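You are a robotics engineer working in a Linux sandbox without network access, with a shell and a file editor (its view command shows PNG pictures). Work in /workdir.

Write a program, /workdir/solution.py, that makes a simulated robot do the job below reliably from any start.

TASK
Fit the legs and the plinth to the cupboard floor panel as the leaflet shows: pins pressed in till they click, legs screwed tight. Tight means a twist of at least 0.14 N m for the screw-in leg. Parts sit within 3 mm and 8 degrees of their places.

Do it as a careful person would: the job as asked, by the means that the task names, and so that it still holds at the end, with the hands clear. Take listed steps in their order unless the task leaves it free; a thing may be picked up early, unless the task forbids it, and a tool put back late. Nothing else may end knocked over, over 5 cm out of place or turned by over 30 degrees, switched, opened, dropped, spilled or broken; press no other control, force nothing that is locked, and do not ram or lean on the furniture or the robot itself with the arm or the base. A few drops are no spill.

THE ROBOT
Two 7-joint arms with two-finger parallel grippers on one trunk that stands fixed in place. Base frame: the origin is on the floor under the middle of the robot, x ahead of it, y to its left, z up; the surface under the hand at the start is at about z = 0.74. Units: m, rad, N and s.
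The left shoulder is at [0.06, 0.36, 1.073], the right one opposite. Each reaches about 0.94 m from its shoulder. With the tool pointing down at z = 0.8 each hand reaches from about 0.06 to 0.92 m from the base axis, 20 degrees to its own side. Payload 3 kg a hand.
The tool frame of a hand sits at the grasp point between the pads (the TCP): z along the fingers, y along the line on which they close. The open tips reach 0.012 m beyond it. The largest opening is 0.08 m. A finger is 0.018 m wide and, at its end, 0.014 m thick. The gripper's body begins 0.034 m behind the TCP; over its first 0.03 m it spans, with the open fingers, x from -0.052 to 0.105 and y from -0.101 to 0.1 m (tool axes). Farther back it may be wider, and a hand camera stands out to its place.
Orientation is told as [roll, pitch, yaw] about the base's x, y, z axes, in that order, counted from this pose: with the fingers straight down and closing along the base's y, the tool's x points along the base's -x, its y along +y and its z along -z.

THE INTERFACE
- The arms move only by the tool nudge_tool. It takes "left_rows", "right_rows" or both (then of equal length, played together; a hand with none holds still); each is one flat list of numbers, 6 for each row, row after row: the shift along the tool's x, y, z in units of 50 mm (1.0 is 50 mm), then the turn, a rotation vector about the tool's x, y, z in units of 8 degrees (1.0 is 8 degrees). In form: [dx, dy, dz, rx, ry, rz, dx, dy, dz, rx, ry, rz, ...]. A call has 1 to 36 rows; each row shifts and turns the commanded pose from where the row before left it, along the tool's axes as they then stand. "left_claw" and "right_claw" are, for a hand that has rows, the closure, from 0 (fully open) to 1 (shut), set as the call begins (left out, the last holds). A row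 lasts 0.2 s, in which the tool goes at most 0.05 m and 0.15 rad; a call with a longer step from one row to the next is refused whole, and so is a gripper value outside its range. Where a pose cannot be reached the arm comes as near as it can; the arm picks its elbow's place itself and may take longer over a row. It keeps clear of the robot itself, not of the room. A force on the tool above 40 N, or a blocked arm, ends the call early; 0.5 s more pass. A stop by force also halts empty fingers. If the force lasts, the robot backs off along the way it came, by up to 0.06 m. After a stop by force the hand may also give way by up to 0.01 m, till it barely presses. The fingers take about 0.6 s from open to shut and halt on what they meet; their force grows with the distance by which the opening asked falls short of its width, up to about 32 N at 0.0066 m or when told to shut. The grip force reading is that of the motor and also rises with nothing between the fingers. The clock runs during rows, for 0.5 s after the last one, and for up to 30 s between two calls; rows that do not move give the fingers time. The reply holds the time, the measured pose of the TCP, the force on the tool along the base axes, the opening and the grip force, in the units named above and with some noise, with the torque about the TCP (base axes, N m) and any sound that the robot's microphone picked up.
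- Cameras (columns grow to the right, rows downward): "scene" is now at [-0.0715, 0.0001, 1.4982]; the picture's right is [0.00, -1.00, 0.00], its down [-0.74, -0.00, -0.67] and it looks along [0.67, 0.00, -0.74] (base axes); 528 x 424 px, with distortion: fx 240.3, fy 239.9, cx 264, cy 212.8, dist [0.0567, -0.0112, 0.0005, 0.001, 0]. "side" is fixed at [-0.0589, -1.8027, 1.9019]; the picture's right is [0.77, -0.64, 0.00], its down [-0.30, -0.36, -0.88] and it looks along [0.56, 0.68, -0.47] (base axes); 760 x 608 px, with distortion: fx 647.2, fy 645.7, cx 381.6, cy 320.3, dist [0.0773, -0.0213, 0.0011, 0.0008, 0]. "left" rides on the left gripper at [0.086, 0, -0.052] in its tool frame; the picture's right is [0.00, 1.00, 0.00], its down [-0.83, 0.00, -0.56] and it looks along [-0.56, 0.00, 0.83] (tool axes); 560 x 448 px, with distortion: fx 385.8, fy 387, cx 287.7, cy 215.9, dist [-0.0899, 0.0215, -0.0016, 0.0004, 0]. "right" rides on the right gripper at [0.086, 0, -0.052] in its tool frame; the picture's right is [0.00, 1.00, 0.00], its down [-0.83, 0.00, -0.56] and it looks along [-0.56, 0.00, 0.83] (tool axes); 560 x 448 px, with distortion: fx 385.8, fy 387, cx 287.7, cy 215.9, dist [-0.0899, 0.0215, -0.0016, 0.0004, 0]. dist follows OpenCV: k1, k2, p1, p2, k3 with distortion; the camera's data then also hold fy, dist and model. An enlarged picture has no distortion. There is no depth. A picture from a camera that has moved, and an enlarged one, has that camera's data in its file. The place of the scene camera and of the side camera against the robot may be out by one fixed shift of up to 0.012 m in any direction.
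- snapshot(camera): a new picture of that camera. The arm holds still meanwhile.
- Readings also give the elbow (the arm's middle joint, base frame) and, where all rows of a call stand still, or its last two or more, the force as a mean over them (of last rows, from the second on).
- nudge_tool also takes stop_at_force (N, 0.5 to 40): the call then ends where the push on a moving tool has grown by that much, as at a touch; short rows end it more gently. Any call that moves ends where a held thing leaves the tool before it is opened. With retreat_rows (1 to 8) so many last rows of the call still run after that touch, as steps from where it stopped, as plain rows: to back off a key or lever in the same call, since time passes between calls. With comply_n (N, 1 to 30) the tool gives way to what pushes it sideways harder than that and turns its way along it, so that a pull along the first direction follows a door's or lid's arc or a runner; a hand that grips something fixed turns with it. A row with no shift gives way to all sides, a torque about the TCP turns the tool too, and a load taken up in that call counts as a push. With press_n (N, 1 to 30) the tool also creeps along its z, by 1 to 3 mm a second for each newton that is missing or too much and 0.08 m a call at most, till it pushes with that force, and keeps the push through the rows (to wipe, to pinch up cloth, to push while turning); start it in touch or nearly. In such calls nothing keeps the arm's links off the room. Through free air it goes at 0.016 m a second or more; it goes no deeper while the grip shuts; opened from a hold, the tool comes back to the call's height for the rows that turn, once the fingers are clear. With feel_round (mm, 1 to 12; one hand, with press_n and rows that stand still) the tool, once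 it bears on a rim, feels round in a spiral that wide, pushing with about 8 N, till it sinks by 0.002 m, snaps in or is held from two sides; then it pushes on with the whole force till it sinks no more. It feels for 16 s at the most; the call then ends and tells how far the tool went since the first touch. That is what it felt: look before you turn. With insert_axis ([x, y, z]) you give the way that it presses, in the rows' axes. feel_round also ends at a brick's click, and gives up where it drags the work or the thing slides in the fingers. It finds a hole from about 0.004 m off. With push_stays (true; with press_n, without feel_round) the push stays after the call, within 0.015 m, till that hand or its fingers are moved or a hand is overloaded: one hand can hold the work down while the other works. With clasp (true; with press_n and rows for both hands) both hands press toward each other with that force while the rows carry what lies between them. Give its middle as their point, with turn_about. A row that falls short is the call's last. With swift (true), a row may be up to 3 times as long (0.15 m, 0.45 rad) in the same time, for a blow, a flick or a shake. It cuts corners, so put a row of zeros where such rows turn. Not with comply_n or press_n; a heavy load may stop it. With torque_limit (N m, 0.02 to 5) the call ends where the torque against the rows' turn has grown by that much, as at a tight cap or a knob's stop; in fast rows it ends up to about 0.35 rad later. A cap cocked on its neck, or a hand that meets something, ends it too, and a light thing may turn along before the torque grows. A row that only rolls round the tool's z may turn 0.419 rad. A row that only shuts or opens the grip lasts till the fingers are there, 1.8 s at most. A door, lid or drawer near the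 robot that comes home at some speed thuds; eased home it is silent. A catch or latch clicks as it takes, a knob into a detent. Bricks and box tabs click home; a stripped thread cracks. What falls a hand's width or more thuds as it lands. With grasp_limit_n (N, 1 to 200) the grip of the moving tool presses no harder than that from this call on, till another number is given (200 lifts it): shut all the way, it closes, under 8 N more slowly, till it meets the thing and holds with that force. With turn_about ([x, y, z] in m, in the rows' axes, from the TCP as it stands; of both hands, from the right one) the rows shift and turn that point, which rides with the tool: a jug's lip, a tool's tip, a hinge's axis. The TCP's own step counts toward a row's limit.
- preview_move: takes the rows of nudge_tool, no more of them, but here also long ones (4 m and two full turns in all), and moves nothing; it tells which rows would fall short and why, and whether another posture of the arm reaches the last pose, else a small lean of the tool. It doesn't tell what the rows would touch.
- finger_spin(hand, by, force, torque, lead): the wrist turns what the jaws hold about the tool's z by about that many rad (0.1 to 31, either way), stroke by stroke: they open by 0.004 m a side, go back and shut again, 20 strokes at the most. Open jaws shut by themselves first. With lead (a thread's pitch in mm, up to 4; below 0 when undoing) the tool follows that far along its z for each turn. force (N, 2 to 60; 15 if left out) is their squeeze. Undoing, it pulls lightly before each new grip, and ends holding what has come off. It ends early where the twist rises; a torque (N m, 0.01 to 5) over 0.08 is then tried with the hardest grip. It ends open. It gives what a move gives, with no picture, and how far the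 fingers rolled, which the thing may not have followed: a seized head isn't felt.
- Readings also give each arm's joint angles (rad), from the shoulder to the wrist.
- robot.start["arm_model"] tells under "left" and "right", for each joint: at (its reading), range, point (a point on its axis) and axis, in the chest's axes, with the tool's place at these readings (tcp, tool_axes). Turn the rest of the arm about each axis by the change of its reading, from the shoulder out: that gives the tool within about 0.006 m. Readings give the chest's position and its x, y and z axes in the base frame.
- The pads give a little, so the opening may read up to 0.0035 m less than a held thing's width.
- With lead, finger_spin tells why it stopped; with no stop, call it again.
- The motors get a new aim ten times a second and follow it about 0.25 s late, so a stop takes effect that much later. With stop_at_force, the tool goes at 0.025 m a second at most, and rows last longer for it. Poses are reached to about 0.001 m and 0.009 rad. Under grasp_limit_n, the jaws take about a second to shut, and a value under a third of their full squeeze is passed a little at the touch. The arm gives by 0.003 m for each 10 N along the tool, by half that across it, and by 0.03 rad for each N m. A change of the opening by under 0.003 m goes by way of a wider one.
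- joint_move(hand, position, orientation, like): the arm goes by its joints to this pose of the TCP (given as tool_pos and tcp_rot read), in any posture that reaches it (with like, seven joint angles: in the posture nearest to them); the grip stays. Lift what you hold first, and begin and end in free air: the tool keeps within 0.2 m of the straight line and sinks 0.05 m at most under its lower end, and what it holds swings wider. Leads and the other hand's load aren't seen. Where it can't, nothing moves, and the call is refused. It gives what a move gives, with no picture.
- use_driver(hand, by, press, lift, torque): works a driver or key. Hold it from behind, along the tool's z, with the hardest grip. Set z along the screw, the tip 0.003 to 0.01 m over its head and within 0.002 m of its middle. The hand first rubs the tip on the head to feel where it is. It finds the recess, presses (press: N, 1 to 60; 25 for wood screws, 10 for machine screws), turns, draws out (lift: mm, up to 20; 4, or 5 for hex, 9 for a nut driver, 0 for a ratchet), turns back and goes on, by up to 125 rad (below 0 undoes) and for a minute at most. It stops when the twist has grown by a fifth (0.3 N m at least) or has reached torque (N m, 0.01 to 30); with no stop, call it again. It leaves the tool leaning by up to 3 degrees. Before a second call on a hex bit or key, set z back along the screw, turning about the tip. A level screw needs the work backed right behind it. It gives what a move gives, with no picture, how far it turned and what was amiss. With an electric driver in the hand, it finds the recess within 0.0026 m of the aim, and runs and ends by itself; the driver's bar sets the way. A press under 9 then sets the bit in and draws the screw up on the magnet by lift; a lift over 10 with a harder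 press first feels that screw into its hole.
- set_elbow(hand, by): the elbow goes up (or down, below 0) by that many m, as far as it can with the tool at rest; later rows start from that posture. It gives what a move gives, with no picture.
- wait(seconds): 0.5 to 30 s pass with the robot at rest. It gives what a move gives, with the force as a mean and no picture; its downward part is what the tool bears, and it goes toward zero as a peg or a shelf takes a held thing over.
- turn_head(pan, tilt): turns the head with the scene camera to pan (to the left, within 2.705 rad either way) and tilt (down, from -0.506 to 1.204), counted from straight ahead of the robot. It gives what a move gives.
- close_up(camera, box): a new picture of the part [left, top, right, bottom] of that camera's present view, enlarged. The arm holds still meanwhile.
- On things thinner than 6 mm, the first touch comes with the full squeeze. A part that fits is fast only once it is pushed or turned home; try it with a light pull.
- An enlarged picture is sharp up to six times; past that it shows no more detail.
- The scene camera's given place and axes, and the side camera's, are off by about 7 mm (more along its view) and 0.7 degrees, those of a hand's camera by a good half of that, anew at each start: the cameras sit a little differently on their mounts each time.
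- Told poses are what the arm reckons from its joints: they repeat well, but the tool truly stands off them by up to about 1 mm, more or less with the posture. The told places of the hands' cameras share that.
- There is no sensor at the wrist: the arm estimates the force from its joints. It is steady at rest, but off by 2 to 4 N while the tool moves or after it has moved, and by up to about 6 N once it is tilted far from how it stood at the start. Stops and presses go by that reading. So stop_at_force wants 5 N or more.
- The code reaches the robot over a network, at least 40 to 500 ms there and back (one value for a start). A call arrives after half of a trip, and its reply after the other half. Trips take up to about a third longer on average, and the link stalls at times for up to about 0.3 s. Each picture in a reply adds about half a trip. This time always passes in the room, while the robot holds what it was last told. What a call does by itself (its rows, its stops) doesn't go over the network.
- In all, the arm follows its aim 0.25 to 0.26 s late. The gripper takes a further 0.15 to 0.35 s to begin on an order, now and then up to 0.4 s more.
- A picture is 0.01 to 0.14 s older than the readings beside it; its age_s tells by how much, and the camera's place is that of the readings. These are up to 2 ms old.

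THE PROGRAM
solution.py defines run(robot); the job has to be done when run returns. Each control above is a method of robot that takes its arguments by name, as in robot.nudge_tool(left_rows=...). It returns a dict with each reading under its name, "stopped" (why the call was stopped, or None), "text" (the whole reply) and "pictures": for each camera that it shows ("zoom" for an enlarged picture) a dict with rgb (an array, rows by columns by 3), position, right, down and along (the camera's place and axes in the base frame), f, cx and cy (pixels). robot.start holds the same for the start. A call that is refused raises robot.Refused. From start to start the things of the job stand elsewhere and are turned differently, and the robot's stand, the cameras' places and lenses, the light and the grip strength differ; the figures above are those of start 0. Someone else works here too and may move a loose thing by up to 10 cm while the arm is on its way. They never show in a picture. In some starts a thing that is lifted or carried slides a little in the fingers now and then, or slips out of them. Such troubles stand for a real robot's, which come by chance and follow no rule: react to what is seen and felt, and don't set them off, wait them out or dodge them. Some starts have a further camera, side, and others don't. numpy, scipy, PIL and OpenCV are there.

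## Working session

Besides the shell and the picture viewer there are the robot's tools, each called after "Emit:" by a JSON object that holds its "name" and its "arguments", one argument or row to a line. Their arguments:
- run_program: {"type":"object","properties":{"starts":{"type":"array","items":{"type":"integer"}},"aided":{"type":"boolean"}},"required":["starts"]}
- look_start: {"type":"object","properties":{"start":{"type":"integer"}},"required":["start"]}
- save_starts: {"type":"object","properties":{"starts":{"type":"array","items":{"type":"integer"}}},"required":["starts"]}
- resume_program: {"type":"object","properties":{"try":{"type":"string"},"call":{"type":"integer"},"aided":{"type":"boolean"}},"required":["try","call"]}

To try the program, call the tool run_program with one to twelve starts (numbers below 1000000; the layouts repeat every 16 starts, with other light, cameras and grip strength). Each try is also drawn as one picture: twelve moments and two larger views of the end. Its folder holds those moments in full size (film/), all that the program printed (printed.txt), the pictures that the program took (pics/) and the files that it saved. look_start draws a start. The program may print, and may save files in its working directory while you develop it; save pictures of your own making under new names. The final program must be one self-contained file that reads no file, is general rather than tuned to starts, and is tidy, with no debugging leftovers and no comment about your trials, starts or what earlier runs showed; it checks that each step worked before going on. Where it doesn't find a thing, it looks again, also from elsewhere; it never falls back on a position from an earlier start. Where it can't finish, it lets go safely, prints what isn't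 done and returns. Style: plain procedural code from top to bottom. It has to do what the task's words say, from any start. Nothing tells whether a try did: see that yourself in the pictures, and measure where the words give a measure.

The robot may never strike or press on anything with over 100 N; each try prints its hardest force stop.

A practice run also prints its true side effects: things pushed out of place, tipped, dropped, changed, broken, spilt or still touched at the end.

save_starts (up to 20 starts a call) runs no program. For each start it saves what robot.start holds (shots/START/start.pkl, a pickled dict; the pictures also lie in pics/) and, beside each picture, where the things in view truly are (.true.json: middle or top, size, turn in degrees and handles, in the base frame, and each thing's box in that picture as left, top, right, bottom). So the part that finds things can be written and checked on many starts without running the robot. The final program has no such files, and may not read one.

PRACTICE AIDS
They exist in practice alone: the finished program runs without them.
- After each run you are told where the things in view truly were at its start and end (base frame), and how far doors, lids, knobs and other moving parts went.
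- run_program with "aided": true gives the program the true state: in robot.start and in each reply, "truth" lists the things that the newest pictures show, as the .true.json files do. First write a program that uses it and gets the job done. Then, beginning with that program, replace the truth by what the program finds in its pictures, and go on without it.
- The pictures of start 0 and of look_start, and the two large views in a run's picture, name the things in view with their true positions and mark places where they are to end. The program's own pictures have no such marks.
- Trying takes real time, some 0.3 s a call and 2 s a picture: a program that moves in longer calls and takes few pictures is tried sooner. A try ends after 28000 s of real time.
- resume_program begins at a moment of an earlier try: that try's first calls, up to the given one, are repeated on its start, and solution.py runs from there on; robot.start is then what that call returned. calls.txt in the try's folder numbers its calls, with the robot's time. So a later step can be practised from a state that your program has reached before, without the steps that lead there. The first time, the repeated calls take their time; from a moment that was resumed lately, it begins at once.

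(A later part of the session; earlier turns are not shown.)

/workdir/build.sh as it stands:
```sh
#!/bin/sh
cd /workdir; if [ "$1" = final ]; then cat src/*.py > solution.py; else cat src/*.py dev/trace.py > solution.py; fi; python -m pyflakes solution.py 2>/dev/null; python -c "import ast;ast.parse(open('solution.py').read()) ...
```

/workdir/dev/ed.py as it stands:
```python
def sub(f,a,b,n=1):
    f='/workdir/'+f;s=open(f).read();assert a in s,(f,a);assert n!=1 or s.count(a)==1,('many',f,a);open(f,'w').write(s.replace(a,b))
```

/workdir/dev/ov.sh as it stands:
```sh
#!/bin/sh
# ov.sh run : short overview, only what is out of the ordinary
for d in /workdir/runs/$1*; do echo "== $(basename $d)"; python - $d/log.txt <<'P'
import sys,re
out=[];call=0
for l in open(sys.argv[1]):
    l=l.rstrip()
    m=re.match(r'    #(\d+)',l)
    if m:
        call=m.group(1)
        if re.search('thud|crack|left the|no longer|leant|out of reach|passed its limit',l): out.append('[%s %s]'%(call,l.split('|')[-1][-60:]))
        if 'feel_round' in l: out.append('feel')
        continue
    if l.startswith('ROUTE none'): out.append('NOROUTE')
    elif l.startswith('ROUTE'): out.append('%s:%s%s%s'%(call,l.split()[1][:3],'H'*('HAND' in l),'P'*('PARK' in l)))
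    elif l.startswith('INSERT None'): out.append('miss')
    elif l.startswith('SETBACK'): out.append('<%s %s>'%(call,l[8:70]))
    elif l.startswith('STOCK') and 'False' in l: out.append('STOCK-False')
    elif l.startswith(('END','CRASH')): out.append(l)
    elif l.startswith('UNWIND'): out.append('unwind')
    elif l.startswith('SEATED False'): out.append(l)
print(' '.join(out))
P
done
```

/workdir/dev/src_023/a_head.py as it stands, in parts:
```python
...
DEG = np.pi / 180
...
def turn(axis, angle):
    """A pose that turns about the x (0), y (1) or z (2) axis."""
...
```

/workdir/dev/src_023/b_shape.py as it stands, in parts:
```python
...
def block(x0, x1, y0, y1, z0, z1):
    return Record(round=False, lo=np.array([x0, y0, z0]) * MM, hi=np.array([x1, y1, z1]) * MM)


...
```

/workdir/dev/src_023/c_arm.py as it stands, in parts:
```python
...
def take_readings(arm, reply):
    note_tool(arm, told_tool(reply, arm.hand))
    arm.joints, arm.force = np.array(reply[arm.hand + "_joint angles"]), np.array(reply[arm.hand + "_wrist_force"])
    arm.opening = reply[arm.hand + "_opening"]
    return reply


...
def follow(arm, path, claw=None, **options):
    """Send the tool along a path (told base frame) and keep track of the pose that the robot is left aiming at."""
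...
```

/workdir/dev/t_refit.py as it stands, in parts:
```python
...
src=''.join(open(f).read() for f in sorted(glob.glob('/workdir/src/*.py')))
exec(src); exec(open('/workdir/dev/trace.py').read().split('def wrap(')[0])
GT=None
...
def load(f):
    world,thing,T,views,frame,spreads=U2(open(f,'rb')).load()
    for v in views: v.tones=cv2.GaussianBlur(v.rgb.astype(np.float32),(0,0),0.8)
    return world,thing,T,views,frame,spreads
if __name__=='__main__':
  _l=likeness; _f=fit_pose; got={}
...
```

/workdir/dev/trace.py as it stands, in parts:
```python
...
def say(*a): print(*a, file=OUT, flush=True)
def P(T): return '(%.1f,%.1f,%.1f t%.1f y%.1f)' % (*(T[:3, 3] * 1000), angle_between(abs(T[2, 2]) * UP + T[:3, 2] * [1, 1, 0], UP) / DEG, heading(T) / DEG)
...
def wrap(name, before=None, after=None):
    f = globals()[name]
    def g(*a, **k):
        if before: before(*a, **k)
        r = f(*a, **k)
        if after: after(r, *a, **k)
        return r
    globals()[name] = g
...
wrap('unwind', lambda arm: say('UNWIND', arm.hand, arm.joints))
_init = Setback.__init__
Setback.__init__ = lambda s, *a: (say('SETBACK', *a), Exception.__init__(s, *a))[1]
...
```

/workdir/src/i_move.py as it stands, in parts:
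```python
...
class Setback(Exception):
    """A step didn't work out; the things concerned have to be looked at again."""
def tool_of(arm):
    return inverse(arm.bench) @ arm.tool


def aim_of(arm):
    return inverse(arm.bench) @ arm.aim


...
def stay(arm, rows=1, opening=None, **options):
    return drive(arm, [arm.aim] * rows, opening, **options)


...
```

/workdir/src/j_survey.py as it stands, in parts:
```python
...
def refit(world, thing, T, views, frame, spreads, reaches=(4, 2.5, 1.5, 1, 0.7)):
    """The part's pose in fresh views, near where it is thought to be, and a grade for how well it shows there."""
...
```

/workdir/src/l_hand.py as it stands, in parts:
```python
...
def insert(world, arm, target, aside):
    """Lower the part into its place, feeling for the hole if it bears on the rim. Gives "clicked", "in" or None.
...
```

```bash
cd /workdir/dev; cat > /tmp/t1.py <<'E'
import sys; sys.path.insert(0,'/workdir/dev')
exec(open('/workdir/dev/t_refit.py').read().split("if __name__")[0].replace("exec(src)","exec(src.replace('block(-16, 0, -148, 148, 0, 98)','block(-16, 0, -%s, %s, 0, 98)'%(sys.argv[1],sys.argv[1])))"))
for f in ('025_start17/dbg/535','025_start24/dbg/513','025_start17/dbg/529'):
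    world,thing,T,views,frame,spreads=load('/workdir/runs/%s_refit.pkl'%f)
    R,g=refit(world,thing,T if '529' not in f else thing.pose,views,frame,spreads); print(sys.argv[1],f,P(R),round(g,2))
E
for h in 148 147.2 146.5; do python /tmp/t1.py $h; done
```

```text
148 025_start17/dbg/535 (-111.9,-0.4,0.3 t0.0 y-0.5) 0.59
148 025_start24/dbg/513 (-111.1,0.3,-0.2 t0.1 y0.1) 0.58
148 025_start17/dbg/529 (-112.6,-0.4,47.6 t0.5 y-0.2) 0.67
147.2 025_start17/dbg/535 (-111.9,-1.0,0.4 t0.0 y-0.4) 0.59
147.2 025_start24/dbg/513 (-111.0,0.9,-0.2 t0.1 y0.2) 0.57
147.2 025_start17/dbg/529 (-112.6,-0.8,47.7 t0.5 y-0.2) 0.66
146.5 025_start17/dbg/535 (-111.8,-1.6,0.4 t0.0 y-0.4) 0.55
146.5 025_start24/dbg/513 (-111.0,1.4,-0.2 t0.0 y0.2) 0.56
146.5 025_start17/dbg/529 (-112.5,-1.2,47.7 t0.5 y-0.2) 0.62
```

```bash
cd /workdir; python - <<'E'
import sys; sys.path.insert(0,'/workdir/dev')
from ed import sub
sub('src/e_parts.py','block(-16, 0, -148, 148, 0, 98)','block(-16, 0, -147.2, 147.2, 0, 98)')
sub('dev/trace.py',"_init = Setback.__init__",'''def a_screw(r, world, arm, target):
    say('SCREWED', r)
    if not r or not os.path.exists('/workdir/dev/twist') or hasattr(STATE, 'twisted'): return
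    STATE.twisted = 1
    tq = lambda r: np.array(r[arm.hand + '_wrist_torque'])[2]
    stay(arm, 3, 0); r = take_readings(arm, arm.robot.wait(seconds=1)); say('TWIST before %.3f' % tq(r), P(tool_of(arm)))
    t0 = tq(r)
    for k in range(12):
        r = follow(arm, [arm.aim @ turn(2, 0.25 * DEG)] * 3); say('TWIST %d %.3f' % (k, tq(r) - t0), P(tool_of(arm)), 'aim', P(aim_of(arm)))
        if abs(tq(r) - t0) > 0.2: break
    stay(arm, 3, 0.07)
wrap('screw_tight', None, a_screw)
_init = Setback.__init__''')
E
touch dev/twist; ./build.sh
```

```text
2120 solution.py
```

Emit:
{"name": "run_program", "arguments": {
  "starts": [32,33,34,35,36,37,38,39]
}}

```text
start 32: the program ran to its end; ended at 1374 s after 557 calls; force stops 0; side effects: none; picture: runs/026_start32/film.png
truly, at the start (base frame, m): leg socket middle [0.475, 0.336, 0.767], turned -86.0 degrees; leg socket middle [0.448, 0.205, 0.768], turned -38.0 degrees; leg socket middle [0.583, 0.334, 0.767], turned -93.0 degrees; leg socket middle [0.657, 0.234, 0.764], turned 33.0 degrees; grey ring clip middle [0.718, 0.361, 0.747], turned -75.0 degrees; grey ring clip middle [0.778, 0.248, 0.747], turned -137.0 degrees; short oak plinth middle [0.747, 0.03, 0.789], turned -90.0 degrees; orange locking pin middle [0.713, -0.109, 0.747], turned -94.0 degrees; orange locking pin middle [0.835, 0.063, 0.754], turned 147.0 degrees; orange locking pin middle [0.773, -0.15, 0.754], turned 134.0 degrees; screw-in leg middle [0.439, -0.046, 0.784], turned -172.0 degrees; screw-in leg middle [0.46, -0.275, 0.789], turned -90.0 degrees; screw-in leg middle [0.435, 0.079, 0.784], turned 5.0 degrees; screw-in leg middle [0.608, -0.288, 0.784], turned 81.0 degrees; peg carton middle [0.54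, -0.4, 0.753], turned -95.0 degrees; oil bottle middle [0.62, -0.403, 0.753], turned -86.0 degrees
truly, at the end (base frame, m): leg socket middle [0.539, -0.075, 0.769], turned -89.0 degrees; leg socket middle [0.643, -0.076, 0.769], turned 90.0 degrees; leg socket middle [0.643, 0.135, 0.769], turned 88.0 degrees; leg socket middle [0.539, 0.135, 0.769], turned -90.0 degrees; grey ring clip middle [0.519, -0.076, 0.77], turned -90.0 degrees; grey ring clip middle [0.519, 0.135, 0.77], turned -90.0 degrees; short oak plinth middle [0.482, 0.029, 0.807], turned -90.0 degrees; orange locking pin middle [0.567, 0.135, 0.761], turned 59.0 degrees; orange locking pin middle [0.567, -0.075, 0.761], turned 49.0 degrees; orange locking pin middle [0.616, -0.075, 0.761], turned 101.0 degrees; screw-in leg middle [0.53, 0.135, 0.814], turned -131.0 degrees; screw-in leg middle [0.653, -0.076, 0.814], turned 36.0 degrees; screw-in leg middle [0.653, 0.134, 0.814], turned 47.0 degrees; screw-in leg middle [0.53, -0.075, 0.814], turned 83.0 degrees; repair wax middle [0.46, -0.4, 0.751], turned -82.0 degrees; peg carton middle [0.54, -0.4, 0.753], turned -95.0 degrees
Setback: a plinth has slipped out of the left hand
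Setback: the left hand was stopped on its way: stopped in row 1 (left hand): the held thing left the tool; the commanded pose is now the measured one

start 33: the program ran to its end; ended at 1400 s after 564 calls; force stops 0; side effects: none; picture: runs/026_start33/film.png
truly, at the start (base frame, m): leg socket middle [0.525, 0.286, 0.767], turned -86.0 degrees; leg socket middle [0.479, 0.112, 0.765], turned -73.0 degrees; leg socket middle [0.832, 0.209, 0.762], turned 39.0 degrees; leg socket middle [0.594, 0.148, 0.769], turned -103.0 degrees; grey ring clip middle [0.855, 0.299, 0.747], turned -93.0 degrees; grey ring clip middle [0.73, 0.188, 0.747], turned -142.0 degrees; short oak plinth middle [0.797, -0.02, 0.789], turned -90.0 degrees; orange locking pin middle [0.707, -0.123, 0.759], turned -41.0 degrees; orange locking pin middle [0.837, -0.243, 0.754], turned -87.0 degrees; orange locking pin middle [0.695, -0.345, 0.754], turned -178.0 degrees; screw-in leg middle [0.459, -0.189, 0.784], turned -141.0 degrees; screw-in leg middle [0.812, -0.341, 0.784], turned 79.0 degrees; screw-in leg middle [0.681, -0.187, 0.784], turned 47.0 degrees; screw-in leg middle [0.6, -0.325, 0.789], turned -90.0 degrees; peg carton middle [0.59, -0.45, 0.753], turned -95.0 degrees; oil bottle middle [0.67, -0.453, 0.753], turned -86.0 degrees
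truly, at the end (base frame, m): leg socket middle [0.589, 0.085, 0.769], turned -89.0 degrees; leg socket middle [0.589, -0.125, 0.769], turned -89.0 degrees; leg socket middle [0.694, -0.125, 0.769], turned 90.0 degrees; leg socket middle [0.694, 0.085, 0.769], turned 91.0 degrees; grey ring clip middle [0.568, -0.125, 0.77], turned -90.0 degrees; grey ring clip middle [0.568, 0.085, 0.77], turned -89.0 degrees; short oak plinth middle [0.531, -0.02, 0.807], turned -90.0 degrees; orange locking pin middle [0.617, -0.125, 0.761], turned -106.0 degrees; orange locking pin middle [0.666, 0.085, 0.761], turned -62.0 degrees; orange locking pin middle [0.666, -0.125, 0.761], turned 25.0 degrees; screw-in leg middle [0.703, -0.125, 0.814], turned -128.0 degrees; screw-in leg middle [0.58, -0.125, 0.814], turned 33.0 degrees; screw-in leg middle [0.58, 0.084, 0.814], turned -5.0 degrees; screw-in leg middle [0.703, 0.085, 0.814], turned -77.0 degrees; repair wax middle [0.51, -0.45, 0.751], turned -82.0 degrees; peg carton middle [0.59, -0.45, 0.753], turned -95.0 degrees

start 34: the program ran to its end; ended at 1325 s after 536 calls; force stops 0; side effects: none; picture: runs/026_start34/film.png
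truly, at the start (base frame, m): leg socket middle [0.474, 0.336, 0.767], turned -86.0 degrees; leg socket middle [0.437, 0.131, 0.767], turned -76.0 degrees; leg socket middle [0.582, 0.335, 0.767], turned -93.0 degrees; leg socket middle [0.582, 0.249, 0.767], turned -84.0 degrees; grey ring clip middle [0.767, 0.367, 0.747], turned 165.0 degrees; grey ring clip middle [0.766, 0.27, 0.747], turned -73.0 degrees; short oak plinth middle [0.747, 0.03, 0.789], turned -90.0 degrees; orange locking pin middle [0.413, -0.124, 0.754], turned 172.0 degrees; orange locking pin middle [0.77, -0.276, 0.754], turned 70.0 degrees; orange locking pin middle [0.396, -0.377, 0.754], turned 61.0 degrees; orange locking pin middle [0.702, 0.031, 0.754], turned -176.0 degrees; screw-in leg middle [0.46, -0.188, 0.789], turned -90.0 degrees; screw-in leg middle [0.46, -0.275, 0.789], turned -90.0 degrees; screw-in leg middle [0.442, -0.053, 0.784], turned 83.0 degrees; screw-in leg middle [0.634, -0.299, 0.784], turned 167.0 degrees; peg carton middle [0.54, -0.4, 0.753], turned -95.0 degrees
truly, at the end (base frame, m): leg socket middle [0.539, -0.075, 0.769], turned -92.0 degrees; leg socket middle [0.644, -0.075, 0.769], turned 89.0 degrees; leg socket middle [0.643, 0.135, 0.769], turned 89.0 degrees; leg socket middle [0.54, 0.135, 0.769], turned -92.0 degrees; grey ring clip middle [0.518, 0.135, 0.77], turned -91.0 degrees; grey ring clip middle [0.518, -0.075, 0.77], turned -90.0 degrees; short oak plinth middle [0.48, 0.03, 0.807], turned -90.0 degrees; orange locking pin middle [0.616, -0.075, 0.761], turned 101.0 degrees; orange locking pin middle [0.567, -0.075, 0.762], turned -168.0 degrees; orange locking pin middle [0.567, 0.135, 0.762], turned 3.0 degrees; screw-in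 leg middle [0.53, -0.075, 0.814], turned -47.0 degrees; screw-in leg middle [0.53, 0.135, 0.814], turned 180.0 degrees; screw-in leg middle [0.653, 0.135, 0.814], turned 122.0 degrees; screw-in leg middle [0.653, -0.075, 0.814], turned 174.0 degrees; repair wax middle [0.46, -0.4, 0.751], turned -82.0 degrees; peg carton middle [0.54, -0.4, 0.753], turned -95.0 degrees
Setback: the left hand got no hold of a clip

start 35: the program ran to its end; ended at 1472 s after 537 calls; force stops 0; side effects: none; picture: runs/026_start35/film.png
truly, at the start (base frame, m): leg socket middle [0.525, 0.286, 0.767], turned -86.0 degrees; leg socket middle [0.525, 0.197, 0.767], turned -95.0 degrees; leg socket middle [0.633, 0.284, 0.767], turned -93.0 degrees; leg socket middle [0.632, 0.199, 0.767], turned -84.0 degrees; grey ring clip middle [0.761, 0.229, 0.747], turned 131.0 degrees; grey ring clip middle [0.864, 0.205, 0.747], turned 180.0 degrees; short oak plinth middle [0.797, -0.02, 0.789], turned -90.0 degrees; orange locking pin middle [0.516, -0.32, 0.759], turned -9.0 degrees; orange locking pin middle [0.733, -0.196, 0.754], turned 71.0 degrees; orange locking pin middle [0.47, -0.101, 0.754], turned 24.0 degrees; screw-in leg middle [0.487, -0.159, 0.784], turned -171.0 degrees; screw-in leg middle [0.469, -0.038, 0.784], turned -107.0 degrees; screw-in leg middle [0.48, 0.065, 0.784], turned 50.0 degrees; screw-in leg middle [0.746, -0.341, 0.784], turned 99.0 degrees; repair wax middle [0.51, -0.45, 0.751], turned -82.0 degrees; peg carton middle [0.59, -0.45, 0.753], turned -95.0 degrees
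truly, at the end (base frame, m): leg socket middle [0.589, 0.085, 0.769], turned -90.0 degrees; leg socket middle [0.693, -0.125, 0.769], turned 88.0 degrees; leg socket middle [0.693, 0.085, 0.769], turned 90.0 degrees; leg socket middle [0.589, -0.125, 0.769], turned -92.0 degrees; grey ring clip middle [0.569, -0.125, 0.77], turned -91.0 degrees; grey ring clip middle [0.569, 0.085, 0.77], turned -90.0 degrees; short oak plinth middle [0.532, -0.02, 0.807], turned -90.0 degrees; orange locking pin middle [0.666, -0.125, 0.761], turned 85.0 degrees; orange locking pin middle [0.617, -0.125, 0.761], turned 157.0 degrees; orange locking pin middle [0.666, 0.085, 0.761], turned -39.0 degrees; screw-in leg middle [0.58, -0.125, 0.814], turned -131.0 degrees; screw-in leg middle [0.703, 0.085, 0.814], turned -65.0 degrees; screw-in leg middle [0.58, 0.085, 0.814], turned 95.0 degrees; screw-in leg middle [0.703, -0.126, 0.814], turned 114.0 degrees; repair wax middle [0.51, -0.45, 0.751], turned -82.0 degrees; peg carton middle [0.59, -0.45, 0.753], turned -95.0 degrees
Setback: a leg has slipped out of the right hand

start 36: the program ran to its end; ended at 1502 s after 577 calls; force stops 0; side effects: none; picture: runs/026_start36/film.png
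truly, at the start (base frame, m): leg socket middle [0.405, 0.201, 0.763], turned -162.0 degrees; leg socket middle [0.531, 0.108, 0.769], turned -47.0 degrees; leg socket middle [0.664, 0.158, 0.764], turned 65.0 degrees; leg socket middle [0.43, -0.048, 0.764], turned -142.0 degrees; grey ring clip middle [0.791, 0.16, 0.747], turned 57.0 degrees; grey ring clip middle [0.803, 0.28, 0.747], turned 104.0 degrees; short oak plinth middle [0.747, -0.07, 0.789], turned -90.0 degrees; orange locking pin middle [0.695, -0.244, 0.747], turned 175.0 degrees; orange locking pin middle [0.402, -0.265, 0.754], turned -9.0 degrees; orange locking pin middle [0.806, -0.009, 0.754], turned -172.0 degrees; screw-in leg middle [0.432, -0.181, 0.784], turned -56.0 degrees; screw-in leg middle [0.46, -0.375, 0.789], turned -90.0 degrees; screw-in leg middle [0.55, -0.288, 0.789], turned -90.0 degrees; screw-in leg middle [0.605, -0.37, 0.784], turned -51.0 degrees; oil bottle middle [0.62, -0.503, 0.753], turned -86.0 degrees; peg carton middle [0.54, -0.5, 0.753], turned -95.0 degrees
truly, at the end (base frame, m): leg socket middle [0.644, -0.175, 0.769], turned 88.0 degrees; leg socket middle [0.643, 0.035, 0.769], turned 90.0 degrees; leg socket middle [0.539, 0.035, 0.769], turned -89.0 degrees; leg socket middle [0.54, -0.175, 0.769], turned -89.0 degrees; grey ring clip middle [0.519, -0.175, 0.77], turned -90.0 degrees; grey ring clip middle [0.518, 0.035, 0.77], turned -91.0 degrees; short oak plinth middle [0.481, -0.07, 0.807], turned -90.0 degrees; orange locking pin middle [0.567, -0.175, 0.762], turned 50.0 degrees; orange locking pin middle [0.616, -0.175, 0.761], turned 40.0 degrees; orange locking pin middle [0.567, 0.035, 0.762], turned 169.0 degrees; screw-in leg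 middle [0.653, 0.035, 0.814], turned -7.0 degrees; screw-in leg middle [0.53, 0.035, 0.814], turned 40.0 degrees; screw-in leg middle [0.53, -0.175, 0.814], turned -76.0 degrees; screw-in leg middle [0.653, -0.176, 0.814], turned -41.0 degrees; repair wax middle [0.46, -0.5, 0.751], turned -82.0 degrees; peg carton middle [0.54, -0.5, 0.753], turned -95.0 degrees
Setback: a clip isn't where it was

start 37: the program ran to its end; ended at 1512 s after 611 calls; force stops 0; side effects: none; picture: runs/026_start37/film.png
truly, at the start (base frame, m): leg socket middle [0.454, 0.366, 0.761], turned -8.0 degrees; leg socket middle [0.524, 0.247, 0.767], turned -95.0 degrees; leg socket middle [0.48, 0.144, 0.762], turned 49.0 degrees; leg socket middle [0.481, 0.04, 0.765], turned -47.0 degrees; grey ring clip middle [0.811, 0.36, 0.747], turned -80.0 degrees; grey ring clip middle [0.736, 0.256, 0.747], turned 17.0 degrees; short oak plinth middle [0.86, 0.051, 0.789], turned 100.0 degrees; orange locking pin middle [0.746, -0.272, 0.754], turned -120.0 degrees; orange locking pin middle [0.771, -0.075, 0.754], turned 132.0 degrees; orange locking pin middle [0.654, -0.162, 0.754], turned -146.0 degrees; orange locking pin middle [0.835, -0.175, 0.747], turned -81.0 degrees; screw-in leg middle [0.57, -0.123, 0.781], turned -151.0 degrees; screw-in leg middle [0.51, -0.275, 0.789], turned -90.0 degrees; screw-in leg middle [0.477, -0.079, 0.784], turned -97.0 degrees; screw-in leg middle [0.656, -0.286, 0.784], turned 52.0 degrees; peg carton middle [0.59, -0.4, 0.753], turned -95.0 degrees
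truly, at the end (base frame, m): leg socket middle [0.589, 0.135, 0.769], turned -89.0 degrees; leg socket middle [0.693, 0.135, 0.769], turned 89.0 degrees; leg socket middle [0.589, -0.075, 0.769], turned -90.0 degrees; leg socket middle [0.693, -0.075, 0.769], turned 91.0 degrees; grey ring clip middle [0.568, 0.135, 0.77], turned -90.0 degrees; grey ring clip middle [0.569, -0.075, 0.77], turned -89.0 degrees; short oak plinth middle [0.531, 0.03, 0.807], turned -90.0 degrees; orange locking pin middle [0.666, -0.075, 0.761], turned -169.0 degrees; orange locking pin middle [0.617, -0.075, 0.762], turned -39.0 degrees; orange locking pin middle [0.666, 0.135, 0.762], turned -154.0 degrees; screw-in leg middle [0.703, 0.135, 0.814], turned -141.0 degrees; screw-in leg middle [0.58, -0.075, 0.814], turned -79.0 degrees; screw-in leg middle [0.58, 0.135, 0.814], turned -59.0 degrees; screw-in leg middle [0.703, -0.075, 0.814], turned 62.0 degrees; repair wax middle [0.51, -0.4, 0.751], turned -82.0 degrees; spares box right front ear middle [0.534, -0.551, 0.741], turned to -0.0 degrees (shut 90.0, open 0.0)
truly, parts that move: spares box right front ear turns from 90 (shut) to 0 (open) degrees: -0 at the start, -0 to -0 on the way, -0 at the end
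Setback: a socket has slipped out of the left hand
Setback: a socket isn't where it was
Setback: something has been moved

start 38: the program ran to its end; ended at 1331 s after 560 calls; force stops 0; side effects: none; picture: runs/026_start38/film.png
truly, at the start (base frame, m): leg socket middle [0.475, 0.436, 0.767], turned -86.0 degrees; leg socket middle [0.43, 0.257, 0.761], turned 156.0 degrees; leg socket middle [0.58, 0.492, 0.762], turned -10.0 degrees; leg socket middle [0.638, 0.301, 0.769], turned 36.0 degrees; grey ring clip middle [0.698, 0.452, 0.747], turned -76.0 degrees; grey ring clip middle [0.784, 0.362, 0.747], turned -158.0 degrees; short oak plinth middle [0.747, 0.13, 0.789], turned -90.0 degrees; orange locking pin middle [0.611, -0.082, 0.754], turned -133.0 degrees; orange locking pin middle [0.744, -0.052, 0.754], turned 24.0 degrees; orange locking pin middle [0.816, 0.046, 0.754], turned 48.0 degrees; screw-in leg middle [0.545, -0.017, 0.776], turned 29.0 degrees; screw-in leg middle [0.609, -0.21, 0.784], turned 83.0 degrees; screw-in leg middle [0.736, -0.205, 0.784], turned 14.0 degrees; screw-in leg middle [0.417, 0.051, 0.784], turned 157.0 degrees; repair wax middle [0.46, -0.3, 0.751], turned -82.0 degrees; peg carton middle [0.54, -0.3, 0.753], turned -95.0 degrees
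truly, at the end (base frame, m): leg socket middle [0.54, 0.235, 0.769], turned -90.0 degrees; leg socket middle [0.643, 0.025, 0.769], turned 89.0 degrees; leg socket middle [0.54, 0.025, 0.769], turned -90.0 degrees; leg socket middle [0.643, 0.235, 0.769], turned 88.0 degrees; grey ring clip middle [0.519, 0.024, 0.77], turned -90.0 degrees; grey ring clip middle [0.519, 0.235, 0.77], turned -89.0 degrees; short oak plinth middle [0.482, 0.13, 0.807], turned -90.0 degrees; orange locking pin middle [0.616, 0.025, 0.761], turned 25.0 degrees; orange locking pin middle [0.567, 0.025, 0.761], turned -108.0 degrees; orange locking pin middle [0.567, 0.235, 0.761], turned -151.0 degrees; screw-in leg middle [0.53, 0.235, 0.814], turned -19.0 degrees; screw-in leg middle [0.653, 0.024, 0.814], turned 119.0 degrees; screw-in leg middle [0.53, 0.025, 0.814], turned 30.0 degrees; screw-in leg middle [0.653, 0.234, 0.814], turned -165.0 degrees; spares box right front ear middle [0.484, -0.451, 0.741], turned to -0.0 degrees (shut 90.0, open 0.0); repair wax middle [0.46, -0.3, 0.751], turned -82.0 degrees
truly, parts that move: spares box right front ear turns from 90 (shut) to 0 (open) degrees: -0 at the start, -0 to -0 on the way, -0 at the end

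start 39: the program ran to its end; ended at 1502 s after 562 calls; force stops 0; side effects: none; picture: runs/026_start39/film.png
truly, at the start (base frame, m): leg socket middle [0.646, 0.079, 0.769], turned 129.0 degrees; leg socket middle [0.424, 0.089, 0.761], turned 88.0 degrees; leg socket middle [0.578, 0.36, 0.761], turned 10.0 degrees; leg socket middle [0.582, 0.199, 0.767], turned -84.0 degrees; grey ring clip middle [0.696, 0.219, 0.747], turned -55.0 degrees; grey ring clip middle [0.803, 0.228, 0.747], turned -68.0 degrees; short oak plinth middle [0.747, -0.02, 0.789], turned -90.0 degrees; orange locking pin middle [0.815, -0.072, 0.754], turned 157.0 degrees; orange locking pin middle [0.589, -0.378, 0.754], turned -8.0 degrees; orange locking pin middle [0.478, -0.381, 0.754], turned 37.0 degrees; orange locking pin middle [0.644, -0.372, 0.754], turned 165.0 degrees; screw-in leg middle [0.46, -0.238, 0.789], turned -90.0 degrees; screw-in leg middle [0.46, -0.325, 0.789], turned -90.0 degrees; screw-in leg middle [0.55, -0.238, 0.789], turned -90.0 degrees; screw-in leg middle [0.395, -0.133, 0.784], turned 153.0 degrees; repair wax middle [0.46, -0.45, 0.751], turned -82.0 degrees
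truly, at the end (base frame, m): leg socket middle [0.643, 0.085, 0.769], turned 88.0 degrees; leg socket middle [0.644, -0.125, 0.769], turned 88.0 degrees; leg socket middle [0.539, -0.125, 0.769], turned -90.0 degrees; leg socket middle [0.54, 0.085, 0.769], turned -90.0 degrees; grey ring clip middle [0.518, -0.125, 0.77], turned -89.0 degrees; grey ring clip middle [0.519, 0.085, 0.77], turned -89.0 degrees; short oak plinth middle [0.48, -0.02, 0.807], turned -90.0 degrees; orange locking pin middle [0.567, -0.125, 0.761], turned -11.0 degrees; orange locking pin middle [0.616, -0.125, 0.761], turned -78.0 degrees; screw-in leg middle [0.653, -0.126, 0.814], turned -80.0 degrees; screw-in leg middle [0.53, -0.125, 0.814], turned -80.0 degrees; screw-in leg middle [0.53, 0.085, 0.814], turned -55.0 degrees; screw-in leg middle [0.653, 0.084, 0.814], turned -68.0 degrees; repair wax middle [0.46, -0.45, 0.751], turned -82.0 degrees; peg carton middle [0.54, -0.45, 0.753], turned -95.0 degrees; spares box right front ear middle [0.484, -0.601, 0.741], turned to -0.0 degrees (shut 90.0, open 0.0)
truly, parts that move: spares box right front ear turns from 90 (shut) to 0 (open) degrees: -0 at the start, -0 to -0 on the way, -0 at the end
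```

```bash
cd /workdir; grep -h TWIST runs/026_*/log.txt; ls dev; dev/ov.sh 026; wc -l src/*.py solution.py
```

```text
TWIST before 0.020 (61.1,103.8,99.7 t1.1 y48.9)
TWIST 0 0.070 (61.1,103.8,99.7 t1.1 y48.5) aim (61.1,103.8,99.7 t1.1 y48.7)
TWIST 1 0.070 (61.1,103.8,99.7 t1.1 y48.5) aim (61.1,103.8,99.7 t1.1 y48.4)
TWIST 2 0.020 (61.1,103.8,99.7 t1.1 y47.9) aim (61.1,103.8,99.7 t1.1 y48.2)
TWIST 3 0.030 (61.1,103.8,99.7 t1.1 y47.9) aim (61.1,103.8,99.7 t1.1 y47.9)
TWIST 4 0.120 (61.2,103.8,99.7 t1.0 y47.6) aim (61.1,103.8,99.7 t1.1 y47.7)
TWIST 5 0.150 (61.1,103.8,99.7 t1.0 y47.6) aim (61.1,103.8,99.7 t1.1 y47.4)
TWIST 6 0.200 (61.2,103.8,99.7 t1.0 y47.4) aim (61.1,103.8,99.7 t1.1 y47.2)
TWIST 7 0.120 (61.2,103.7,99.7 t1.0 y47.2) aim (61.1,103.8,99.7 t1.1 y46.9)
TWIST 8 0.170 (61.2,103.7,99.7 t1.1 y47.1) aim (61.1,103.8,99.7 t1.1 y46.7)
TWIST 9 0.370 (61.2,103.6,99.7 t1.1 y46.7) aim (61.1,103.8,99.7 t1.1 y46.4)
TWIST before -0.350 (61.1,-104.9,95.8 t0.0 y-133.8)
TWIST 0 0.090 (61.1,-104.9,95.8 t0.0 y-133.8) aim (61.1,-104.9,95.8 t0.0 y-134.0)
TWIST 1 0.080 (61.1,-105.0,95.8 t0.1 y-134.2) aim (61.1,-104.9,95.8 t0.0 y-134.3)
TWIST 2 0.090 (61.1,-105.0,95.8 t0.1 y-134.2) aim (61.1,-104.9,95.8 t0.0 y-134.5)
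TWIST 3 0.220 (61.1,-105.0,95.8 t0.0 y-134.8) aim (61.1,-104.9,95.8 t0.0 y-134.8)
TWIST before -0.210 (61.7,-104.7,97.5 t0.3 y-134.6)
TWIST 0 -0.010 (61.7,-104.7,97.5 t0.3 y-134.7) aim (61.7,-104.8,97.5 t0.2 y-134.8)
TWIST 1 0.010 (61.7,-104.7,97.5 t0.3 y-135.1) aim (61.7,-104.8,97.5 t0.2 y-135.1)
TWIST 2 0.010 (61.7,-104.7,97.5 t0.3 y-135.1) aim (61.7,-104.8,97.5 t0.2 y-135.3)
TWIST 3 0.040 (61.7,-104.7,97.5 t0.3 y-135.6) aim (61.7,-104.8,97.5 t0.2 y-135.6)
TWIST 4 0.020 (61.7,-104.7,97.5 t0.3 y-135.6) aim (61.7,-104.8,97.5 t0.2 y-135.8)
TWIST 5 0.020 (61.7,-104.7,97.5 t0.3 y-136.2) aim (61.7,-104.8,97.5 t0.2 y-136.1)
TWIST 6 0.020 (61.7,-104.7,97.5 t0.3 y-136.1) aim (61.7,-104.8,97.5 t0.2 y-136.3)
TWIST 7 0.040 (61.7,-104.7,97.5 t0.4 y-136.6) aim (61.7,-104.8,97.5 t0.2 y-136.6)
TWIST 8 0.030 (61.7,-104.7,97.5 t0.4 y-136.6) aim (61.7,-104.8,97.5 t0.2 y-136.8)
TWIST 9 0.070 (61.7,-104.9,97.5 t0.4 y-137.1) aim (61.7,-104.8,97.5 t0.2 y-137.1)
TWIST 10 0.060 (61.7,-104.8,97.5 t0.4 y-137.1) aim (61.7,-104.8,97.5 t0.2 y-137.3)
TWIST 11 0.130 (61.7,-105.0,97.6 t0.5 y-137.5) aim (61.7,-104.8,97.5 t0.2 y-137.6)
TWIST before -0.090 (61.0,-105.3,97.4 t0.2 y-134.6)
TWIST 0 0.000 (61.0,-105.3,97.4 t0.2 y-134.6) aim (60.8,-105.2,97.3 t0.2 y-134.9)
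TWIST 1 0.020 (61.0,-105.4,97.4 t0.3 y-135.0) aim (60.8,-105.2,97.3 t0.2 y-135.1)
TWIST 2 0.000 (61.0,-105.3,97.4 t0.3 y-135.0) aim (60.8,-105.2,97.3 t0.2 y-135.4)
TWIST 3 -0.010 (61.0,-105.4,97.4 t0.3 y-135.5) aim (60.8,-105.2,97.3 t0.2 y-135.6)
TWIST 4 0.000 (61.0,-105.4,97.4 t0.4 y-135.5) aim (60.8,-105.2,97.3 t0.2 y-135.9)
TWIST 5 0.050 (61.1,-105.5,97.4 t0.3 y-135.9) aim (60.8,-105.2,97.3 t0.2 y-136.1)
TWIST 6 0.040 (61.1,-105.5,97.4 t0.3 y-135.9) aim (60.8,-105.2,97.3 t0.2 y-136.4)
TWIST 7 0.120 (61.1,-105.5,97.4 t0.3 y-136.2) aim (60.8,-105.2,97.3 t0.2 y-136.6)
TWIST 8 0.170 (61.1,-105.6,97.4 t0.3 y-136.4) aim (60.8,-105.2,97.3 t0.2 y-136.9)
TWIST 9 0.180 (61.1,-105.7,97.4 t0.3 y-136.5) aim (60.8,-105.2,97.3 t0.2 y-137.1)
TWIST 10 0.300 (61.0,-105.8,97.5 t0.2 y-136.9) aim (60.8,-105.2,97.3 t0.2 y-137.4)
TWIST before 0.090 (61.8,-105.9,97.0 t0.2 y160.7)
TWIST 0 -0.020 (61.8,-105.9,97.0 t0.2 y160.7) aim (61.8,-106.0,96.9 t0.2 y160.4)
TWIST 1 -0.110 (61.8,-105.9,96.9 t0.2 y160.1) aim (61.8,-106.0,96.9 t0.2 y160.2)
TWIST 2 -0.130 (61.8,-105.9,96.9 t0.2 y160.1) aim (61.8,-106.0,96.9 t0.2 y159.9)
TWIST 3 -0.160 (61.8,-106.1,97.0 t0.1 y159.7) aim (61.8,-106.0,96.9 t0.2 y159.7)
TWIST 4 -0.010 (61.8,-106.2,97.0 t0.2 y159.3) aim (61.8,-106.0,96.9 t0.2 y159.4)
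TWIST 5 0.030 (61.8,-106.2,97.0 t0.2 y159.3) aim (61.8,-106.0,96.9 t0.2 y159.2)
TWIST 6 0.110 (61.8,-106.2,97.0 t0.2 y159.0) aim (61.8,-106.0,96.9 t0.2 y158.9)
TWIST 7 0.080 (61.8,-106.2,97.0 t0.2 y159.0) aim (61.8,-106.0,96.9 t0.2 y158.7)
TWIST 8 0.130 (61.8,-106.3,97.0 t0.2 y158.9) aim (61.8,-106.0,96.9 t0.2 y158.4)
TWIST 9 0.140 (61.8,-106.3,97.0 t0.2 y158.9) aim (61.8,-106.0,96.9 t0.2 y158.2)
TWIST 10 0.220 (61.8,-106.4,97.0 t0.2 y158.5) aim (61.8,-106.0,96.9 t0.2 y157.9)
TWIST before -0.050 (60.0,105.0,101.7 t1.0 y43.9)
TWIST 0 0.020 (60.0,105.0,101.7 t1.0 y43.9) aim (60.1,104.9,101.7 t0.9 y43.7)
TWIST 1 0.000 (60.0,105.0,101.7 t1.0 y43.9) aim (60.1,104.9,101.7 t0.9 y43.4)
TWIST 2 -0.070 (60.0,104.9,101.7 t1.0 y43.4) aim (60.1,104.9,101.7 t0.9 y43.2)
TWIST 3 -0.070 (60.0,104.9,101.7 t1.0 y43.4) aim (60.1,104.9,101.7 t0.9 y42.9)
TWIST 4 -0.090 (60.0,104.9,101.6 t1.0 y42.9) aim (60.1,104.9,101.7 t0.9 y42.7)
TWIST 5 -0.100 (60.0,104.9,101.6 t1.0 y42.9) aim (60.1,104.9,101.7 t0.9 y42.4)
TWIST 6 -0.090 (60.0,104.8,101.7 t1.0 y42.4) aim (60.1,104.9,101.7 t0.9 y42.2)
TWIST 7 -0.140 (60.0,104.7,101.7 t0.9 y41.9) aim (60.1,104.9,101.7 t0.9 y41.9)
TWIST 8 -0.150 (60.0,104.7,101.7 t0.9 y41.9) aim (60.1,104.9,101.7 t0.9 y41.7)
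TWIST 9 -0.170 (60.0,104.5,101.7 t0.9 y41.5) aim (60.1,104.9,101.7 t0.9 y41.4)
TWIST 10 -0.170 (60.0,104.5,101.7 t0.9 y41.5) aim (60.1,104.9,101.7 t0.9 y41.2)
TWIST 11 -0.110 (60.0,104.5,101.7 t0.9 y41.2) aim (60.1,104.9,101.7 t0.9 y40.9)
TWIST before -0.130 (60.4,104.0,101.2 t0.8 y41.3)
TWIST 0 0.110 (60.4,103.9,101.2 t0.9 y40.8) aim (60.4,104.0,101.2 t0.9 y41.0)
TWIST 1 0.070 (60.4,104.0,101.2 t0.9 y40.8) aim (60.4,104.0,101.2 t0.9 y40.8)
TWIST 2 0.130 (60.4,103.9,101.2 t0.9 y40.3) aim (60.4,104.0,101.2 t0.9 y40.5)
TWIST 3 0.050 (60.4,103.9,101.2 t0.9 y40.3) aim (60.4,104.0,101.2 t0.9 y40.3)
TWIST 4 0.050 (60.4,103.8,101.2 t1.0 y40.0) aim (60.4,104.0,101.2 t0.9 y40.0)
TWIST 5 0.050 (60.4,103.8,101.2 t0.8 y40.0) aim (60.4,104.0,101.2 t0.9 y39.8)
TWIST 6 0.220 (60.4,103.8,101.2 t1.0 y39.7) aim (60.4,104.0,101.2 t0.9 y39.5)
TWIST before -0.090 (61.9,-105.8,95.9 t0.3 y167.8)
TWIST 0 0.020 (61.9,-105.8,95.9 t0.3 y167.8) aim (61.9,-105.9,95.8 t0.3 y167.5)
TWIST 1 0.050 (61.9,-105.8,95.9 t0.3 y167.3) aim (61.9,-105.9,95.8 t0.3 y167.3)
TWIST 2 0.030 (61.9,-105.8,95.9 t0.4 y167.3) aim (61.9,-105.9,95.8 t0.3 y167.0)
TWIST 3 0.070 (61.9,-105.9,95.9 t0.3 y166.8) aim (61.9,-105.9,95.8 t0.3 y166.8)
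TWIST 4 0.060 (61.9,-105.8,95.9 t0.4 y166.8) aim (61.9,-105.9,95.8 t0.3 y166.5)
TWIST 5 0.060 (61.9,-105.9,95.9 t0.5 y166.3) aim (61.9,-105.9,95.8 t0.3 y166.3)
TWIST 6 0.060 (61.9,-105.9,95.9 t0.5 y166.3) aim (61.9,-105.9,95.8 t0.3 y166.0)
TWIST 7 0.130 (62.0,-105.8,95.9 t0.3 y165.9) aim (61.9,-105.9,95.8 t0.3 y165.8)
TWIST 8 0.130 (62.0,-105.9,95.9 t0.3 y165.9) aim (61.9,-105.9,95.8 t0.3 y165.5)
TWIST 9 0.140 (62.0,-106.0,95.9 t0.4 y165.4) aim (61.9,-105.9,95.8 t0.3 y165.3)
TWIST 10 0.150 (62.0,-106.0,95.9 t0.4 y165.4) aim (61.9,-105.9,95.8 t0.3 y165.0)
TWIST 11 0.180 (62.0,-106.1,95.9 t0.5 y165.1) aim (61.9,-105.9,95.8 t0.3 y164.8)
base0.py
cal0.py
cal15.pkl
cals.pkl
cals2.pkl
common.py
dbg2.py
dbg_plan.py
ed.py
lay.py
lg.sh
ls_things.py
m_col.py
m_hand.py
m_leaf.py
m_plinth.py
m_plinth2.py
m_racks.py
m_stands.py
meas.py
meas2.py
mont.py
ortho.py
ov.sh
plinths.pkl
resume.txt
seen.py
sh.py
showlog.py
showsurvey.py
src_023
st_ins.py
st_pin.py
survey.py
survey2.py
t_arm.py
t_cal.py
t_cal2.py
t_col.py
t_det.py
t_far.py
t_ik.py
t_mask.py
t_pinfit.py
t_pins.py
t_plan.py
t_refit.py
t_search.py
t_views.py
t_x.py
t_y.py
t_z.py
trace.py
truths.pkl
twist
w
x1.py
x2.py
x3.py
x_base.py
y1.py
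y_base.py
z1.py
== 026_start32
52:soc 78:soc 101:soc 126:soc unwind feel 153:pin feel 177:legP unwind 200:pin feel 224:pliP unwind <237 a plinth has slipped out of the left hand> [240 ng left the tool; the commanded pose is now the measured one] <240 the left hand was stopped on its way: stopped in row 1 (left h> 248:pliP 267:pin feel 293:pinP 314:pinH unwind unwind feel 359:cli 384:cli 409:leg 447:leg 478:leg 502:leg 526:pli END real 1731 cpu 145 calls 557
== 026_start33
51:soc 76:soc 101:soc unwind unwind 132:legP 152:pinP 174:soc 202:pin feel 230:pin feel 251:legP 269:pin feel 294:pliP unwind 318:pin unwind feel 349:cli 374:cli 399:leg unwind unwind 442:leg 471:leg 497:leg unwind 529:pli unwind END real 1769 cpu 132 calls 564
== 026_start34
52:soc 76:soc 104:soc 132:soc 154:pin feel 178:pin unwind feel 204:pin unwind feel 231:pliP 249:pin feel 273:cli <285 the left hand got no hold of a clip> 293:cli 317:cli 344:leg feel 390:leg miss feel miss 441:leg 469:leg 505:pli END real 1708 cpu 121 calls 536
== 026_start35
52:soc 76:soc 101:soc unwind 130:soc feel 157:pin feel 181:pin feel 203:pinP 223:pin feel 251:pliP 275:pin unwind feel 305:cli 331:cli 354:leg unwind [368 ng left the tool; the commanded pose is now the measured one] <368 a leg has slipped out of the right hand> 376:leg 420:leg 452:leg 475:leg 502:pli unwind END real 1866 cpu 151 calls 537
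== 026_start36
unwind 55:soc feel 82:soc 106:soc feel miss feel miss feel 147:soc unwind 174:pin 196:legP 214:pin feel 241:pliP 259:pin feel 282:pinH 323:cli unwind <328 a clip isn't where it was> 337:cli 361:cliP 383:cli 409:leg 454:leg 481:leg 511:leg feel 543:pli END real 1794 cpu 150 calls 577
== 026_start37
52:soc [66 ng left the tool; the commanded pose is now the measured one] <66 a socket has slipped out of the left hand> 74:soc <78 a socket isn't where it was> 87:soc unwind 114:soc 140:soc unwind feel 168:legP 188:soc unwind 216:pin unwind 244:pin feel 265:pin <266 something has been moved> 276:pin feel 301:pinP 323:pinH unwind unwind [357 w 1 J[-0.71  0.28  1.16  2.    0.65  0.81 -1.59] low 428/438] feel 370:cli 396:cli feel miss 431:leg feel 473:leg unwind feel 508:leg feel 543:leg feel 574:pli unwind END real 1834 cpu 153 calls 610
== 026_start38
unwind 55:soc 78:soc 102:soc unwind 128:legHP unwind 168:soc 195:pin feel 221:pliP 239:pin feel 263:pin unwind feel 292:pin unwind 317:cli 342:pliP 364:cli 393:leg unwind 436:leg 465:leg 500:leg 523:pli END real 1758 cpu 139 calls 560
== 026_start39
52:soc 78:soc unwind 107:soc 130:soc feel miss feel miss 175:pin feel 200:pin 224:legP 245:pin feel 273:pliP 294:pin 318:cli 342:cliP 363:cli 389:leg unwind 434:leg 465:leg 492:leg feel 524:pli END real 1825 cpu 141 calls 562
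    82 src/a_head.py
   137 src/b_shape.py
   146 src/c_arm.py
   103 src/d_edge.py
    99 src/e_parts.py
    74 src/f_view.py
   265 src/g_find.py
    64 src/h_room.py
   186 src/i_move.py
   109 src/j_survey.py
   327 src/k_plan.py
   418 src/l_hand.py
  2120 solution.py
  4130 total
```

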